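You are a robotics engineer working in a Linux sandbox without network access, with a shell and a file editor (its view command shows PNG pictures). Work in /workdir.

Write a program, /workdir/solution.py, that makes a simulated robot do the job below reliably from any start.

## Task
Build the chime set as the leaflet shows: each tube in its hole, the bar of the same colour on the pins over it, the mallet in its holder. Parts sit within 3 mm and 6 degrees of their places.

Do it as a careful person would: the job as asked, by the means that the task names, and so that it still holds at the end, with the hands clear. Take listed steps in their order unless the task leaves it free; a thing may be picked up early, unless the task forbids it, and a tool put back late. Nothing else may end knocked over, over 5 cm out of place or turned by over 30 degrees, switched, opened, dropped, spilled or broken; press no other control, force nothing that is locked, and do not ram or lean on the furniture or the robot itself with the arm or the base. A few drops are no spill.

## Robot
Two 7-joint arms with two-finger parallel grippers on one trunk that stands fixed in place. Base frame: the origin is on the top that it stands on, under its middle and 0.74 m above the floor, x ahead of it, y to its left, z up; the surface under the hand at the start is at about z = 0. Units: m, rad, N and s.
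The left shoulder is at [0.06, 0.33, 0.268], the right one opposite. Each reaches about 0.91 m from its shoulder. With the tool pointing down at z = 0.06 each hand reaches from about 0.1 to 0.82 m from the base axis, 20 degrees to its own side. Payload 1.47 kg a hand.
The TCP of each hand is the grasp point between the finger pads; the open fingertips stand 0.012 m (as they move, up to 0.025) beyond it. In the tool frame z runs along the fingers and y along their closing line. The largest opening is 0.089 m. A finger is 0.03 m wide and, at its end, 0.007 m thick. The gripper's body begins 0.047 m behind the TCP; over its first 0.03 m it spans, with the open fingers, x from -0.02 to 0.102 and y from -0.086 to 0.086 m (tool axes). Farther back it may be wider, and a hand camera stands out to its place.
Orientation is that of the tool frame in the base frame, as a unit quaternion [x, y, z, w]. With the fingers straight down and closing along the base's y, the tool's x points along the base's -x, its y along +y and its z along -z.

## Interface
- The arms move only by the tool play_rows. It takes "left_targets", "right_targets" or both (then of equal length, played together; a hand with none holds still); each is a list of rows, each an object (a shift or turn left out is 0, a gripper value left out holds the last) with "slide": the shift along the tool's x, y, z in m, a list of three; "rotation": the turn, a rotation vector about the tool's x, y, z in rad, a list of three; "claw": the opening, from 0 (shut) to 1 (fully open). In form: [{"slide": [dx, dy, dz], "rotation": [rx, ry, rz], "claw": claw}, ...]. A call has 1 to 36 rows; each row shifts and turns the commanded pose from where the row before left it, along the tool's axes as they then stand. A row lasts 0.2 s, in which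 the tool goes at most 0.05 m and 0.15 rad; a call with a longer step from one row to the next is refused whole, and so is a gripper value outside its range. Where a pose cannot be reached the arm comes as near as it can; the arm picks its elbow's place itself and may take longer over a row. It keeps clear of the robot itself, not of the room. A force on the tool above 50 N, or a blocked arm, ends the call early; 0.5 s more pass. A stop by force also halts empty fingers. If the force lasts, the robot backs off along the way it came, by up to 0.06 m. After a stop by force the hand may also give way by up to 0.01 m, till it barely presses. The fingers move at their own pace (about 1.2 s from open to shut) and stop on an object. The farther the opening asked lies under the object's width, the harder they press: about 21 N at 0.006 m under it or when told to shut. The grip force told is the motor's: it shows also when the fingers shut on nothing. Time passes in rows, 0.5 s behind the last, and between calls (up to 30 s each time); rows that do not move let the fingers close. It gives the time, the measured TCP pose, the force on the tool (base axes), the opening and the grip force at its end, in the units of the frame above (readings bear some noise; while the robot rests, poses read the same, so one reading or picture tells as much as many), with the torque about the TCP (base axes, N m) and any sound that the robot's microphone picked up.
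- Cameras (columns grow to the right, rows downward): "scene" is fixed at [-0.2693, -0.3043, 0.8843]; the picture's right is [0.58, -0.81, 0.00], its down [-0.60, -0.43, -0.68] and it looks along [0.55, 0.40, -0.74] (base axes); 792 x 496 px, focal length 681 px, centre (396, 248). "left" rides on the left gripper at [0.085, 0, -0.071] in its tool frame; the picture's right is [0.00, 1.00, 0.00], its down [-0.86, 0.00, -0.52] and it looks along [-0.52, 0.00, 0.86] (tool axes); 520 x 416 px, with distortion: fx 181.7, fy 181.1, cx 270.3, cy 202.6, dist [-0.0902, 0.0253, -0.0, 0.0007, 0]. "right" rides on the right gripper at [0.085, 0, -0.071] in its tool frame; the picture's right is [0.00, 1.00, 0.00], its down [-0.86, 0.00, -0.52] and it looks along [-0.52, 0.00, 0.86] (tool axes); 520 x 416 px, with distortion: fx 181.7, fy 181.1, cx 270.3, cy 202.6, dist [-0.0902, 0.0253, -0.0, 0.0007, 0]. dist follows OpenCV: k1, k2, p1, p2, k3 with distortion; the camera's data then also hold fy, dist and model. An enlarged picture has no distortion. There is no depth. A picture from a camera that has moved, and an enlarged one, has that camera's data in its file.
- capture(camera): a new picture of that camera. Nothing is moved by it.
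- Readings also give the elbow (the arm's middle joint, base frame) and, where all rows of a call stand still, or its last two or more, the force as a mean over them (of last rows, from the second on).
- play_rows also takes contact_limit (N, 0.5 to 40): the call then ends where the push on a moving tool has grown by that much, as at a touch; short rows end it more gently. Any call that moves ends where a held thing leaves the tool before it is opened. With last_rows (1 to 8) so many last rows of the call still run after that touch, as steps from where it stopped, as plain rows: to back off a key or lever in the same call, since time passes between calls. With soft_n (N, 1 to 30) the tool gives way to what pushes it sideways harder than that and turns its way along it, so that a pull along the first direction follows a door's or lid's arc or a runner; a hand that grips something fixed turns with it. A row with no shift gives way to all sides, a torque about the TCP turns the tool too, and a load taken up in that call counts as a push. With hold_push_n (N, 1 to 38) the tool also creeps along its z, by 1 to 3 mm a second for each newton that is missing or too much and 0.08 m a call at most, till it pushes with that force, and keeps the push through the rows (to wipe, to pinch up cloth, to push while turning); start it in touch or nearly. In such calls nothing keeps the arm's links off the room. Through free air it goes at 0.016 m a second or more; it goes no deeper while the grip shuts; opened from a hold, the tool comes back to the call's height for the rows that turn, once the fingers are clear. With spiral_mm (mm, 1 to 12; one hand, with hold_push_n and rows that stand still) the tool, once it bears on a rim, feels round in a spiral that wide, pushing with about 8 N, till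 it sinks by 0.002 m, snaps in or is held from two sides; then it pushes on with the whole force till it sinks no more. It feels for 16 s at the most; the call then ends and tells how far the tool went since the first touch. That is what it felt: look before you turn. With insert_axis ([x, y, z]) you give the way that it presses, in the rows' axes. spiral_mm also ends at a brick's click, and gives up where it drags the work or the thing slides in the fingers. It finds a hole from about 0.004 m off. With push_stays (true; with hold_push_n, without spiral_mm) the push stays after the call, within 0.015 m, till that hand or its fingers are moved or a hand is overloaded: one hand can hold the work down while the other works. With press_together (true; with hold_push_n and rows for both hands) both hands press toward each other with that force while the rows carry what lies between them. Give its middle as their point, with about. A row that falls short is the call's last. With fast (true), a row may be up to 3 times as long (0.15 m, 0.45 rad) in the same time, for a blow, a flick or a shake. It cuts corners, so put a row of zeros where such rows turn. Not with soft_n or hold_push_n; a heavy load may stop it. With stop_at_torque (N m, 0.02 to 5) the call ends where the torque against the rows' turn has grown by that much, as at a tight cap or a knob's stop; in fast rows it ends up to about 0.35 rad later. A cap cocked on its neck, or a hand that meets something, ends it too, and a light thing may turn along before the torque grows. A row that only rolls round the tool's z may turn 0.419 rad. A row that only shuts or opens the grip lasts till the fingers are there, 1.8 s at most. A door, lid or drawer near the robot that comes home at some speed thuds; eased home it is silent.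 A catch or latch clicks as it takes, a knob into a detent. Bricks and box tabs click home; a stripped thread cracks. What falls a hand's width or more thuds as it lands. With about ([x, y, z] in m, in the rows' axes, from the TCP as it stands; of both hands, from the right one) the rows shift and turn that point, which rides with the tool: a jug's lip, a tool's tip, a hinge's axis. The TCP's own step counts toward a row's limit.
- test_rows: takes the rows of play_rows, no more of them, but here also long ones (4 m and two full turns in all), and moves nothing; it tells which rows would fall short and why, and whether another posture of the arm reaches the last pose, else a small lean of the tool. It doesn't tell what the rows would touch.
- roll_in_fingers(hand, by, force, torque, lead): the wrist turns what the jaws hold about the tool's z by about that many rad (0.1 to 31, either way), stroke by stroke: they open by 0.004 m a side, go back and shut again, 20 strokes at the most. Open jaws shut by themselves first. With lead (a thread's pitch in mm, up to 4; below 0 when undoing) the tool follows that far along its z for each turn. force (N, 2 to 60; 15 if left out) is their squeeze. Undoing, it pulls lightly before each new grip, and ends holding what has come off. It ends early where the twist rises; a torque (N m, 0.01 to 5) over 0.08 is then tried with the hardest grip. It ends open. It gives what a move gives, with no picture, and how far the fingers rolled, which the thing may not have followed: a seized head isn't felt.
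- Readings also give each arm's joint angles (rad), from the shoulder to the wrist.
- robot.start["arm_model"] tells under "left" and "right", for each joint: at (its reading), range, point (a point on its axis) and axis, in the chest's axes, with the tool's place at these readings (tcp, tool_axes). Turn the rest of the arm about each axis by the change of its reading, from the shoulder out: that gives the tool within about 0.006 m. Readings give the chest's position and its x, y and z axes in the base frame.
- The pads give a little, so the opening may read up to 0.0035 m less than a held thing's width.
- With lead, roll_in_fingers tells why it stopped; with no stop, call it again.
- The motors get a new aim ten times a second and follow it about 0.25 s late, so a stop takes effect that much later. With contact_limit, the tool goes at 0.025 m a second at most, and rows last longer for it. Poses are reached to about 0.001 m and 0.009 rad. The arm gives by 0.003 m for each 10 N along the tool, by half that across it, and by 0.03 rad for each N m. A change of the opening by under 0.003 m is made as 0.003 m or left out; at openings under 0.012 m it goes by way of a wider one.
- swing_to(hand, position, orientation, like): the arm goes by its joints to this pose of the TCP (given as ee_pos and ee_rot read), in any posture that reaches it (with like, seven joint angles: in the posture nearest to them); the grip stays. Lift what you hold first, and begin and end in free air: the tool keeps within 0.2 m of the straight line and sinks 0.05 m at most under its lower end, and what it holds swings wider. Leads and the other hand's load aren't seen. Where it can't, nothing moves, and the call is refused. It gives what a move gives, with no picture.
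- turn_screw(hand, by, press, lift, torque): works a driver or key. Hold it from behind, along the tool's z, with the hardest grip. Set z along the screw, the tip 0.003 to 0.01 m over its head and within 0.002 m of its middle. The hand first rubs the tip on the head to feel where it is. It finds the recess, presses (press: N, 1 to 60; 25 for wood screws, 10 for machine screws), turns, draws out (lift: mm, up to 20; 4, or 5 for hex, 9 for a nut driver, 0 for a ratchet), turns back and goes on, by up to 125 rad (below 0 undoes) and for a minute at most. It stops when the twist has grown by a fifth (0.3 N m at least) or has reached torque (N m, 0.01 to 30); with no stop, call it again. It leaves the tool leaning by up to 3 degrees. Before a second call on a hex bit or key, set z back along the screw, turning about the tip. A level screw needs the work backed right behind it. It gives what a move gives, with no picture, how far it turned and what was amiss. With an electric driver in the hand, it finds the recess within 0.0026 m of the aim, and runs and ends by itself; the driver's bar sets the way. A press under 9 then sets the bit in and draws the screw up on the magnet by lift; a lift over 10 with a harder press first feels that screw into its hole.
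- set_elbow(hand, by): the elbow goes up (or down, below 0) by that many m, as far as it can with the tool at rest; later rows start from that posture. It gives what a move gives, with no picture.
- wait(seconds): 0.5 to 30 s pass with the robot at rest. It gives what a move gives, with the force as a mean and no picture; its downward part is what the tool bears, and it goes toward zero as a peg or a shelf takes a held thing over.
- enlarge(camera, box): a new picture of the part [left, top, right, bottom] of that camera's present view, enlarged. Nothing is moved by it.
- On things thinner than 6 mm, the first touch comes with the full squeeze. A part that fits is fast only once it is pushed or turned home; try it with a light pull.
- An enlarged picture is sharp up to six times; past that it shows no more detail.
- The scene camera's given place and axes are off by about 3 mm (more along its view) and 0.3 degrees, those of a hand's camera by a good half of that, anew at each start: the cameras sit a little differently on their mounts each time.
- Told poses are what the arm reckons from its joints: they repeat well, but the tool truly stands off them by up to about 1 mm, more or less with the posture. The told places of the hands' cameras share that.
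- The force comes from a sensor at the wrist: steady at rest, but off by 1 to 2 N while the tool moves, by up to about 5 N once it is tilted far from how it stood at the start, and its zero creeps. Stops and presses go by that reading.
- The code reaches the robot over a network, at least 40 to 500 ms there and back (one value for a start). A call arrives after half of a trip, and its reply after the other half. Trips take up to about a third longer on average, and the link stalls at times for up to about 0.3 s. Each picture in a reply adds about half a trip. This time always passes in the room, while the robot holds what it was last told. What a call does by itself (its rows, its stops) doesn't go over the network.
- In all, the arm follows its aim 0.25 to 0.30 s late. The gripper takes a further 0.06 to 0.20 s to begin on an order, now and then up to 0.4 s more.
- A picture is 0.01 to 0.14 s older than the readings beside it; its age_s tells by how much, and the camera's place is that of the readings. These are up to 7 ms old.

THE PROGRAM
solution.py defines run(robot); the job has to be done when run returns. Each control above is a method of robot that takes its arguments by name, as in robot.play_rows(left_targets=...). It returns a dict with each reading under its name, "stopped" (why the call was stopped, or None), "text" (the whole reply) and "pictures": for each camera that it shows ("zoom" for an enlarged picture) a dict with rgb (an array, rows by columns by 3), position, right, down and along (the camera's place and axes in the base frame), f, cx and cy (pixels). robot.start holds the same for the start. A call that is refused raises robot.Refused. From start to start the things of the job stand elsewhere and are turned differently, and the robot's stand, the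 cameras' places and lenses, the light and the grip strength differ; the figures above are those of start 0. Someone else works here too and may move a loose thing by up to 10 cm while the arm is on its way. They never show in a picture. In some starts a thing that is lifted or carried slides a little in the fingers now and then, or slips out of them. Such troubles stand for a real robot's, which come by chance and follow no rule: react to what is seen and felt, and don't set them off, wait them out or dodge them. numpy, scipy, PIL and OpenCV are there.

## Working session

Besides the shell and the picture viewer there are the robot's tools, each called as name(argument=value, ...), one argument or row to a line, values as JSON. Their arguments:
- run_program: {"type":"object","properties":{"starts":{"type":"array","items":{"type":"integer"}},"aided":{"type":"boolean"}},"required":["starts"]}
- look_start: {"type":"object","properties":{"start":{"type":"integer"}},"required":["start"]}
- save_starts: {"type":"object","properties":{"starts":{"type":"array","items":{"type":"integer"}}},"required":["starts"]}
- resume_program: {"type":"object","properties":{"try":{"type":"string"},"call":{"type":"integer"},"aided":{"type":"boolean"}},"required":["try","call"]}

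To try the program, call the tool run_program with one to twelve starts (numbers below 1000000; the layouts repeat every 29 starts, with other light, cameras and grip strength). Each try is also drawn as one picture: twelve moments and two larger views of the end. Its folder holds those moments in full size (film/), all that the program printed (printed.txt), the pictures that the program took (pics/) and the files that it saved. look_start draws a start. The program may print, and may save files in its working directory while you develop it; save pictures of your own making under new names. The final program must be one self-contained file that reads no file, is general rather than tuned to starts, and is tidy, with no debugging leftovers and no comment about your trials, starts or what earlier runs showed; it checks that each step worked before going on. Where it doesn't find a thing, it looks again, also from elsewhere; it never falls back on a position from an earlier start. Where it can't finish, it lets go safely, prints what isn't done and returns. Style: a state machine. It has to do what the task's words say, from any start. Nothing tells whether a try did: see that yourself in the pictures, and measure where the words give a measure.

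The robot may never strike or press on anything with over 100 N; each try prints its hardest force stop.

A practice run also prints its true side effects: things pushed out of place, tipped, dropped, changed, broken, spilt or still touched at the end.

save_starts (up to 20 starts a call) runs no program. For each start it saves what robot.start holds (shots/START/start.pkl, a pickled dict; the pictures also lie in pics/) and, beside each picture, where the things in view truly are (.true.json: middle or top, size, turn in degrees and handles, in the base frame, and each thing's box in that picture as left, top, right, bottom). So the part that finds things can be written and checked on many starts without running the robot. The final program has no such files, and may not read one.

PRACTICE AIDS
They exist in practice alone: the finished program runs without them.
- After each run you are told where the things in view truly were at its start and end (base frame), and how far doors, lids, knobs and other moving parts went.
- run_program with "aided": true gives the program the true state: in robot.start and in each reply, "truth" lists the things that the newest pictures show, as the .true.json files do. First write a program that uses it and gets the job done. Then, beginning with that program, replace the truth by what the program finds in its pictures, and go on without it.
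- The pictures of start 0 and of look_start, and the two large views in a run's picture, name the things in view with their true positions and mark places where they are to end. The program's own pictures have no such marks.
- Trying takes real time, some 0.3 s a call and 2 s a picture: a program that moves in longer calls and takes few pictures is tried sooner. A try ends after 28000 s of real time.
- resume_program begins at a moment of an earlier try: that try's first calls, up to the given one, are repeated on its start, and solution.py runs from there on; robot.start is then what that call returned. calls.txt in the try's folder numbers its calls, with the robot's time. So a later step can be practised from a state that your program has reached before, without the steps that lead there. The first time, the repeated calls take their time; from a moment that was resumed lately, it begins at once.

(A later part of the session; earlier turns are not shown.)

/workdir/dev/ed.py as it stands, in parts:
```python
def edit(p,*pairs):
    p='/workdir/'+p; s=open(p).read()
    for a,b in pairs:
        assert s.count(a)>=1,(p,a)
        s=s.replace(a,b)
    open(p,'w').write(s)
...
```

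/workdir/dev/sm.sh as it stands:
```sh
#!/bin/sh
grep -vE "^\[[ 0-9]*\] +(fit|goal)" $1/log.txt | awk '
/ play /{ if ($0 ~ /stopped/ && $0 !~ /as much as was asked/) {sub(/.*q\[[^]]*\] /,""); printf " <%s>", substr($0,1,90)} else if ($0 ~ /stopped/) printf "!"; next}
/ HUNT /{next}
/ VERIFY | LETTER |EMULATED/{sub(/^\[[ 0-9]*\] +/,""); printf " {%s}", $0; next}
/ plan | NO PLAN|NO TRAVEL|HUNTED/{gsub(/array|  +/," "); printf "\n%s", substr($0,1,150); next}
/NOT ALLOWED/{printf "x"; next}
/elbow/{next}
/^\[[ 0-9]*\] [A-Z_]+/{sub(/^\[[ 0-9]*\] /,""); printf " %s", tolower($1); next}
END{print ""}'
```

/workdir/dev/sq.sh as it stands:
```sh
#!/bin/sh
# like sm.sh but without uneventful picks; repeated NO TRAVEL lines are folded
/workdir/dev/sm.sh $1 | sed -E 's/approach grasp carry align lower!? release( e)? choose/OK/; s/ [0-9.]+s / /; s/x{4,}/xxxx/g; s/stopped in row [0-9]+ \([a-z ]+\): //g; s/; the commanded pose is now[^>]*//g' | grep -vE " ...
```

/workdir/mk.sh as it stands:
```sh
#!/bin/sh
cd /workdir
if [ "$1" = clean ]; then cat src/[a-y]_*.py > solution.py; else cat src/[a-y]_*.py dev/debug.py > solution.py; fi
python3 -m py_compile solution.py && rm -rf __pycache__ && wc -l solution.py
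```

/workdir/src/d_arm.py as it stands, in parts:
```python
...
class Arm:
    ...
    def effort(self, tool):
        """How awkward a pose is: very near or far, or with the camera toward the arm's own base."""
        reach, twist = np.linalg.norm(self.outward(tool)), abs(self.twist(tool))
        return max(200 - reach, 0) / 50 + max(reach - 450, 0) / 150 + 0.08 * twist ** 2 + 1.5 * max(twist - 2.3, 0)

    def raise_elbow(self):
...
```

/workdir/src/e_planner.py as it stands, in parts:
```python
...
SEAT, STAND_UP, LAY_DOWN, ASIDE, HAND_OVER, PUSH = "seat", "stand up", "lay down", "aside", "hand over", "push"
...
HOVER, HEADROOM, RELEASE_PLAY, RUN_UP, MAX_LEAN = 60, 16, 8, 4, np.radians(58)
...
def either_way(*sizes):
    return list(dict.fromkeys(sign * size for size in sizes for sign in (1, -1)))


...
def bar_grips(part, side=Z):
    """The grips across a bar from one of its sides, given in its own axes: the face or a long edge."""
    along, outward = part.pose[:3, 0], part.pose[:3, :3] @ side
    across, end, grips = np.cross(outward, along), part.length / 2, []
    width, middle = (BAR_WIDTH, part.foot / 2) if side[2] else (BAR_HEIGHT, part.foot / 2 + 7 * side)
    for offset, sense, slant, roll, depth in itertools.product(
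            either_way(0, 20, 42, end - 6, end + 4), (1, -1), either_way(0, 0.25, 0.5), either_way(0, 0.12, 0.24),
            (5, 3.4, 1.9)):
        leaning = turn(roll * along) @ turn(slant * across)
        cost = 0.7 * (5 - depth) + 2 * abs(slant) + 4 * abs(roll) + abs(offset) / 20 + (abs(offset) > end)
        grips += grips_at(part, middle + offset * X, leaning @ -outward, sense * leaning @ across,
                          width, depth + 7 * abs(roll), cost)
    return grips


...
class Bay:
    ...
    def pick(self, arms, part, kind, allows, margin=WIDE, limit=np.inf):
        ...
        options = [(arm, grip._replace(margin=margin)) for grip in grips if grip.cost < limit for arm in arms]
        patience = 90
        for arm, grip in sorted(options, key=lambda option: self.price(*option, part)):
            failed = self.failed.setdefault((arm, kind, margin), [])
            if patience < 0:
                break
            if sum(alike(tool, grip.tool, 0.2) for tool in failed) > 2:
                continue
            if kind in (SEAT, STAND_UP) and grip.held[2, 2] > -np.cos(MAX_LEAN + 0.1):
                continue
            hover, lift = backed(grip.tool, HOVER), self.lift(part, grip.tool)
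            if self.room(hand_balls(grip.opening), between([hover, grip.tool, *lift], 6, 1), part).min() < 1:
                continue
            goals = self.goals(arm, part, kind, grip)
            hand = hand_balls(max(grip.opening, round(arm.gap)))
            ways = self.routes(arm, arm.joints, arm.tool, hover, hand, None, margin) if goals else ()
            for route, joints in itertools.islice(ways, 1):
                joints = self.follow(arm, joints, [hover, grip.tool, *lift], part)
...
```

```bash
cd /workdir && python3 - <<'E'
import sys; sys.path.insert(0,'dev')
from ed import *
edit('src/e_planner.py',('''    """The grips across a bar from one of its sides, given in its own axes: the face or a long edge."""
''','''    """The grips across a bar from one of its sides, given in its own axes: the face or a long edge.

    A bar that lies tilted can also be pinched askew, by two opposite corners of its section.
    """
'''),('''    for offset, sense, slant, roll, depth in itertools.product(
            either_way(0, 20, 42, end - 6, end + 4), (1, -1), either_way(0, 0.25, 0.5), either_way(0, 0.12, 0.24),
            (5, 3.4, 1.9)):
''','''    rolls = either_way(0, 0.12, 0.24) + (either_way(0.36, 0.48) if side[2] and abs(across[2]) > 0.25 else [])
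    for offset, sense, slant, roll, depth in itertools.product(
            either_way(0, 20, 42, end - 6, end + 4), (1, -1), either_way(0, 0.25, 0.5), rolls, (5, 3.4, 1.9)):
'''),('''            if kind in (SEAT, STAND_UP) and grip.held[2, 2] > -np.cos(MAX_LEAN + 0.1):
''','''            _, askew, along = grip.held[:3, 2]
            if kind in (SEAT, STAND_UP) and (abs(askew) > 0.3 or along > -np.cos(MAX_LEAN + 0.1)):
'''))
edit('src/d_arm.py',('''        return max(200 - reach, 0) / 50 + max(reach - 450, 0) / 150 + 0.08 * twist ** 2 + 1.5 * max(twist - 2.3, 0)
''','''        cramp = max(200 - reach, 0) / 50 + max(160 - reach, 0) / 5
        return cramp + max(reach - 450, 0) / 150 + 0.08 * twist ** 2 + 1.5 * max(twist - 2.3, 0)
'''))
E
awk 'length>120' src/*.py; cd dev && python3 rs.py 34.215:581
```

```text
034_start215 state 12 time 582.0 ['359 582.3 s play_rows', '360 582.6 s enlarge']
```

resume_program(
  try="034_start215",
  call=360,
)

```text
start 215: the program ran to its end; ended at 1174 s after 420 calls; force stops 0; side effects: none; picture: runs/035_start215/film.png
truly, at the start (base frame, m): resonator tube middle [0.154, -0.129, 0.038], turned 116.0 degrees; chime bar middle [0.285, 0.407, 0.025], turned -90.0 degrees; resonator tube middle [0.335, -0.07, 0.045], turned -90.0 degrees; chime bar middle [0.285, 0.319, 0.025], turned -90.0 degrees; resonator tube middle [0.187, -0.282, 0.029], turned 34.0 degrees; chime bar middle [0.285, 0.495, 0.025], turned -90.0 degrees; resonator tube middle [0.403, -0.223, 0.024], turned -70.0 degrees; chime bar middle [0.285, 0.363, 0.025], turned -90.0 degrees; resonator tube middle [0.35, -0.162, 0.033], turned 89.0 degrees; chime bar middle [0.285, 0.451, 0.025], turned -90.0 degrees; chime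 mallet middle [0.34, -0.22, 0.101], turned -90.0 degrees; sliding door middle [0.54, 0.119, 0.301], slid to 0.97 (shut 0.0, open 0.97); chime set leaflet middle [0.456, 0.13, 0.149], turned -90.0 degrees; chime frame middle [0.285, 0.127, 0.064], turned -90.0 degrees; chime work board middle [0.285, 0.13, 0.026], turned -90.0 degrees
truly, at the end (base frame, m): resonator tube middle [0.285, 0.229, 0.061], turned 72.0 degrees; chime bar middle [0.285, 0.228, 0.107], turned -90.0 degrees; resonator tube middle [0.286, 0.183, 0.065], turned -143.0 degrees; chime bar middle [0.286, 0.183, 0.107], turned -89.0 degrees; resonator tube middle [0.286, 0.138, 0.069], turned 65.0 degrees; chime bar middle [0.285, 0.138, 0.107], turned -90.0 degrees; resonator tube middle [0.286, 0.093, 0.074], turned -108.0 degrees; chime bar middle [0.284, 0.093, 0.107], turned -90.0 degrees; resonator tube middle [0.286, 0.049, 0.077], turned 72.0 degrees; chime bar middle [0.286, 0.048, 0.107], turned -90.0 degrees; chime mallet middle [0.335, -0.011, 0.146], turned -136.0 degrees; chime frame middle [0.285, 0.127, 0.064], turned -90.0 degrees; sliding door middle [0.54, 0.119, 0.301], slid to 0.97 (shut 0.0, open 0.97); chime set leaflet middle [0.456, 0.13, 0.149], turned -90.0 degrees
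truly, parts that move: sliding door slides from 0 (shut) to 970 (open) mm: 970 at the start, 970 to 970 on the way, 970 at the end
The chime set is built.
```

```bash
cd /workdir && dev/sq.sh runs/035_start215 | grep -v "no easy plan" | cut -c1-260; grep -E "NOT ALLOWED" runs/035_start215/log.txt | cut -c1-200 | awk '{print $5, $(NF-9),$(NF-8),$(NF-7),$(NF-6),$(NF-5),$(NF-4),$(NF-3)}' | sort | uniq -c | sort -rn | head -5
```

```text
 choose
[ 529 591] NO PLAN green bar [237.6 288.7 22.2] z[ 0.1 -24.1 52. ] yaw179.9 28.6sxxxx
[ 574 591] plan green bar left RESCUE aside None at[171.7 290.7 38.5] [179 -14 3] c10.5 approach choose
[ 616 630] NO PLAN green bar [237.7 288.5 22.2] z[ -0.2 -24.1 52. ] yaw179.9 36.9sxxxx
[ 673 630] plan green bar left RESCUE aside None at[172.2 290.5 39.4] [179 -14 3] c11.6 approach grasp recover {VERIFY v6 n4 green bar q0.91 12}
[ 740 713] HUNTED green bar [-46. 154.2 24.8] z[ 0.1 57.3 0.2] yaw179.9 [] [] choose
[ 742 713] NO PLAN green bar [238. 293. 24.8] z[-0. 57.3 0.2] yaw-180.0 1.0s
[ 751 729] plan green bar right RESCUE aside None at[196.1 290.4 51.9] [-180 0 0] c3.9 approach grasp carry set_down! recover {VERIFY v15 n4 green bar q0.94 129}
[ 817 797] HUNTED green bar [ -67.7 -258.4 17.1] z[-0.2 -0.1 57.3] yaw0.3 [] [] choose
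[ 818 797] plan green bar right seat at[ 216.8 -119.7 37.9] [-180 0 0] w26/33 c3.0 m12 approach grasp carry align {LETTER green bar 0.06} carry align hand_over carry align lower release choose
[ 882 872] plan mallet right seat at[ 338.7 -219.1 186.2] [-165 0 0] w24/36 c0.0 m12 approach grasp carry align lower nestle release choose
[ 920 905] plan mallet right seat at[329.5 -5.8 230.7] [-90 -1 0] w24/36 c0.0 m12 approach grasp carry align lower nestle release choose
[ 956 941] plan mallet right seat at[338. -5.9 230.9] [-120 -2 0] w24/36 c0.1 m12 approach grasp carry align lower nestle release choose
[ 991 975] plan mallet right seat at[338.6 -7.9 230.6] [-105 -1 0] w24/36 c0.0 m12 approach grasp carry align lower nestle release choose
[1035 1010] plan mallet right seat at[331.2 -6.7 230.6] [-105 -1 0] w24/36 c0.1 m12 approach grasp carry align lower nestle release choose
[1079 1044] plan mallet right seat at[333.4 -6.1 230.6] [-90 -1 0] w24/36 c0.1 m12 approach grasp carry align lower nestle release choose check recover {VERIFY v48 n4 red bar q0.98 1}
[1172 1129] HUNTED red bar [ 0.3 96.9 114.1] z[-6.5 15.9 54.7] yaw-171.9 [] [] choose
[1173 1129] plan red bar left seat at[283.8 235.9 130.1] [-172 4 3] w26/38 c1.4 m12 OK check finish
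      4 ALLOWED shoulder); short by 0.028 m and 0.0
      4 ALLOWED shoulder); short by 0.026 m and 0.0
      4 ALLOWED other arm; short by 0.172 m and
      4 ALLOWED by 0.025 m and 0.0 rad; another
      4 ALLOWED arm; short by 0.097 m and 0.0
```

```bash
cd /workdir && awk '{t=substr($0,2,4)+0} t>=574 && t<=790' runs/035_start215/log.txt | grep -v "NOT ALL" | grep -E "play|[A-Z]{4}" | grep -v "play left n[0-9]*  -> \[[^]]* \(29[0-9]\|30[0-9]\)\.[0-9 ]*\]" | cut -c1-200; cd dev; python3 vw.py 35.215 0 1 2 3 10 11
```

```text
[ 574  591]   plan green bar left RESCUE aside None at[171.7 290.7  38.5] [179 -14   3] c10.5 19.8s
[ 574  591] APPROACH green bar
[ 578  621]     play left n22  -> [187.2 293.2  96.6] [179.3 -14.6   2.9] gap38.1 F[-0.1 -0.3 -0.3] q[ 0.5 -1.  -0.4  3.1 -0.2  1.3  0.4] 
[ 579  621] CHOOSE green bar
[ 589  630]     play left n19  -> [280.  478.4 339.8] [-90.1  -0.2   0. ] gap38.1 F[ 0.7 -0.7 -0.1] q[-0.  -0.8 -0.4  2.3 -0.2  1.6  1.3] 
[ 616  630]   NO PLAN green bar [237.7 288.5  22.2] z[ -0.2 -24.1  52. ] yaw179.9 36.9s
[ 645  630]   NO PLAN green bar [237.7 288.5  22.2] z[ -0.2 -24.1  52. ] yaw179.9 28.6s
[ 673  630]   plan green bar left RESCUE aside None at[172.2 290.5  39.4] [179 -14   3] c11.6 28.6s
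[ 673  630] APPROACH green bar
[ 678  662]     play left n22  -> [187.  293.5  97.7] [179.1 -14.1   2.8] gap38.1 F[ 0.1 -0.7 -0.2] q[ 0.5 -1.  -0.4  3.1 -0.3  1.3  0.4] 
[ 679  662] GRASP green bar
[ 680  664]     play left n3  -> [179.3 292.1  67.7] [179.4 -13.8   2.7] gap38.1 F[ 0.4 -0.5 -0.3] q[ 0.8 -1.2 -0.9  3.2 -0.7  1.3  0.7] 
[ 681  666]     play left n6 6 -> [173.5 291.   40.9] [179.3 -13.8   2.6] gap38.1 F[ 0.4 -0.4 -0.2] q[ 0.9 -1.5 -1.4  3.2 -1.2  1.6  0.9] 
[ 682  668]     play left n1 6 -> [172.3 290.9  39.4] [179.4 -13.8   2.5] gap38.1 F[ 0.4 -0.6 -0.1] q[ 0.9 -1.5 -1.4  3.2 -1.2  1.6  0.9] 
[ 684  669]     play left n1  -> [172.5 290.9  39.6] [179.2 -13.7   2.5] gap5.3 F[ 0.7 -1.  -0.1] q[ 0.9 -1.5 -1.4  3.2 -1.2  1.6  0.9] 
[ 687  671]     play left n1  -> [172.5 290.9  39.5] [179.2 -13.7   2.5] gap38.1 F[ 0.4 -0.6 -0.3] q[ 0.9 -1.5 -1.4  3.2 -1.2  1.6  0.9] 
[ 688  672]     play left n5  -> [186.9 293.7  96.6] [179.4 -14.2   2.7] gap38.1 F[ 0.4 -0.5 -0.7] q[ 1.1 -1.6 -1.1  3.  -0.9  1.8  1. ] 
[ 688  672] RECOVER green bar
[ 688  672]   HUNT green bar [186.9 293.7  96.6]
[ 736  713]   VERIFY v6 n4 green bar q0.91 12
[ 740  713]   HUNTED green bar [-46.  154.2  24.8] z[ 0.1 57.3  0.2] yaw179.9 [] []
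[ 740  713] CHOOSE green bar
[ 742  713]   NO PLAN green bar [238.  293.   24.8] z[-0.  57.3  0.2] yaw-180.0 1.0s
[ 743  713]   NO PLAN green bar [238.  293.   24.8] z[-0.  57.3  0.2] yaw-180.0 1.0s
[ 751  729]     play left n26  -> [279.7 478.6 339.9] [-89.8   0.2  -0.2] gap38.1 F[ 0.1 -0.9 -0.8] q[ 0.1 -0.8 -0.4  2.3 -0.3  1.6  1.3] 
[ 751  729]   plan green bar right RESCUE aside None at[196.1 290.4  51.9] [-180    0    0] c3.9 8.8s
[ 751  729] APPROACH green bar
[ 755  736]     play right n27  -> [196.9 289.4 111.3] [-180.    -0.1   -0.1] gap12.3 F[-0.7 -0.2 -1. ] q[ 0.9  0.8  0.6  1.4 -0.4  1.1  1.6] 
[ 756  736] GRASP green bar
[ 757  738]     play right n3  -> [193.3 286.2  82.4] [-179.9   -0.3    0.5] gap12.3 F[-1.  -0.3 -0.8] q[ 0.9  0.8  0.6  1.4 -0.5  1.   1.6] 
[ 759  740]     play right n6 6 -> [192.  284.9  55.8] [-179.8   -0.3    0.5] gap12.3 F[-0.5  0.2  0.4] q[ 1.   0.8  0.6  1.5 -0.5  1.   1.6] 
[ 761  741]     play right n1 6 -> [191.9 284.9  52.3] [-179.8   -0.1    0.3] gap12.3 F[-0.9  0.3  0.5] q[ 1.   0.8  0.5  1.5 -0.5  1.   1.6] 
[ 763  742]     play right n1  -> [192.4 285.7  52.5] [-179.8   -0.1    0.2] gap4.8 F[-0.5 -0.2 -0.4] q[ 1.   0.8  0.5  1.5 -0.5  1.   1.6] 
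[ 765  744]     play right n4  -> [192.8 285.3  90.2] [-179.8   -0.1    0.1] gap4.8 F[-0.6 -0.3 -1.4] q[ 0.9  0.8  0.6  1.5 -0.5  1.1  1.6] 
[ 765  744] CARRY green bar
[ 771  750]     play right n20  -> [ 172.5 -107.7   59.5] [-179.7   -0.1   45.1] gap4.8 F[-0.5 -0.9 -1.2] q[ 0.6  0.3  0.6  2.4 -0.3  1.4  1.6] 
[ 771  750] SET_DOWN green bar
[ 774  753]     play right n30 4 -> [ 172.9 -106.5   42.1] [-179.7   -0.1   45.1] gap5.3 F[-0.5 -0.2  0.1] q[ 0.7  0.3  0.6  2.4 -0.4  1.3  1.6] stopped in row 11 (right hand): the force on the tool c
[ 776  754]     play right n1  -> [ 172.  -107.4   42.1] [-179.7   -0.1   45. ] gap12.8 F[-0.5 -0.5 -0.8] q[ 0.7  0.3  0.6  2.4 -0.4  1.3  1.6] 
[ 778  756]     play right n5  -> [171.8 -65.5  84.7] [-179.6   -0.    45. ] gap12.8 F[-0.5 -0.8 -0.7] q[ 0.7  0.3  0.6  2.2 -0.3  1.5  1.6] 
[ 778  756] RECOVER green bar
[ 778  758]     play right n1  -> [172.1 -65.7  84.6] [-179.7   -0.1   45. ] gap29.9 F[-0.7 -0.8 -0.9] q[ 0.7  0.3  0.6  2.2 -0.3  1.5  1.6] 
[ 778  758]   HUNT green bar [171.8 -65.5  84.7]
[ 782  763]     play right n21  -> [235.  -15.  299.2] [-90.   -0.    0.2] gap29.9 F[-0.9 -0.2 -0.8] q[ 0.9 -0.4  0.1  2.2  0.   1.3 -0.6] 
[ 785  768]     play right n14  -> [275.   44.3 299.2] [-179.9   -0.3    0.1] gap29.9 F[-0.8 -0.4 -0.7] q[ 0.7 -0.2  0.3  2.   0.1  1.3  1. ] 
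[ 788  771]     play right n8  -> [ 273.9 -175.7  300.3] [179.9  -0.    0. ] gap29.9 F[-0.9  0.2 -0.8] q[ 0.6 -0.8  0.   2.5  0.   1.4  0.6] 
```

View /workdir/view/m1.png

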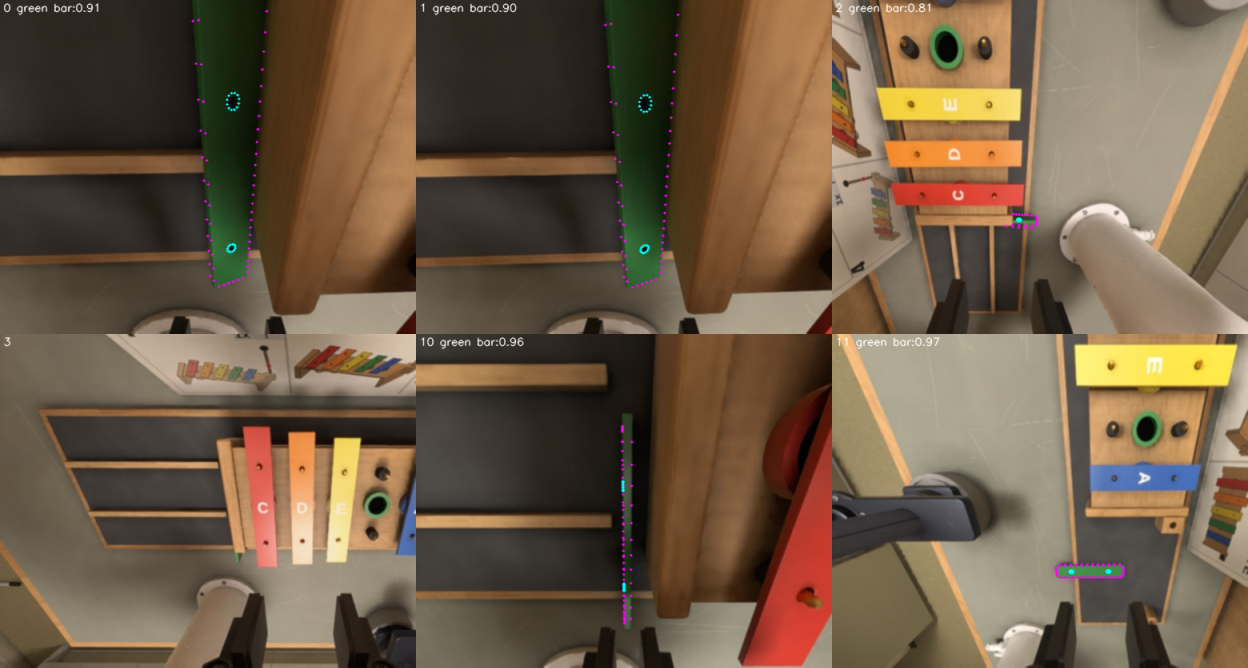

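```bash
cd /workdir && ./mk.sh && wc -l src/* solution.py && ls -t runs 2>/dev/null | head; ls
```

```text
1944 solution.py
   223 src/a_geometry.py
   255 src/b_things.py
   199 src/c_vision.py
   206 src/d_arm.py
   525 src/e_planner.py
   431 src/f_job.py
  1944 solution.py
  3783 total
035_start215
034_start215
034_start224
034_start217
034_start219
034_start214
034_start223
034_start220
034_start225
034_start218
dev
mk.sh
pics
runs
shots
solution.py
src
start0
view
```

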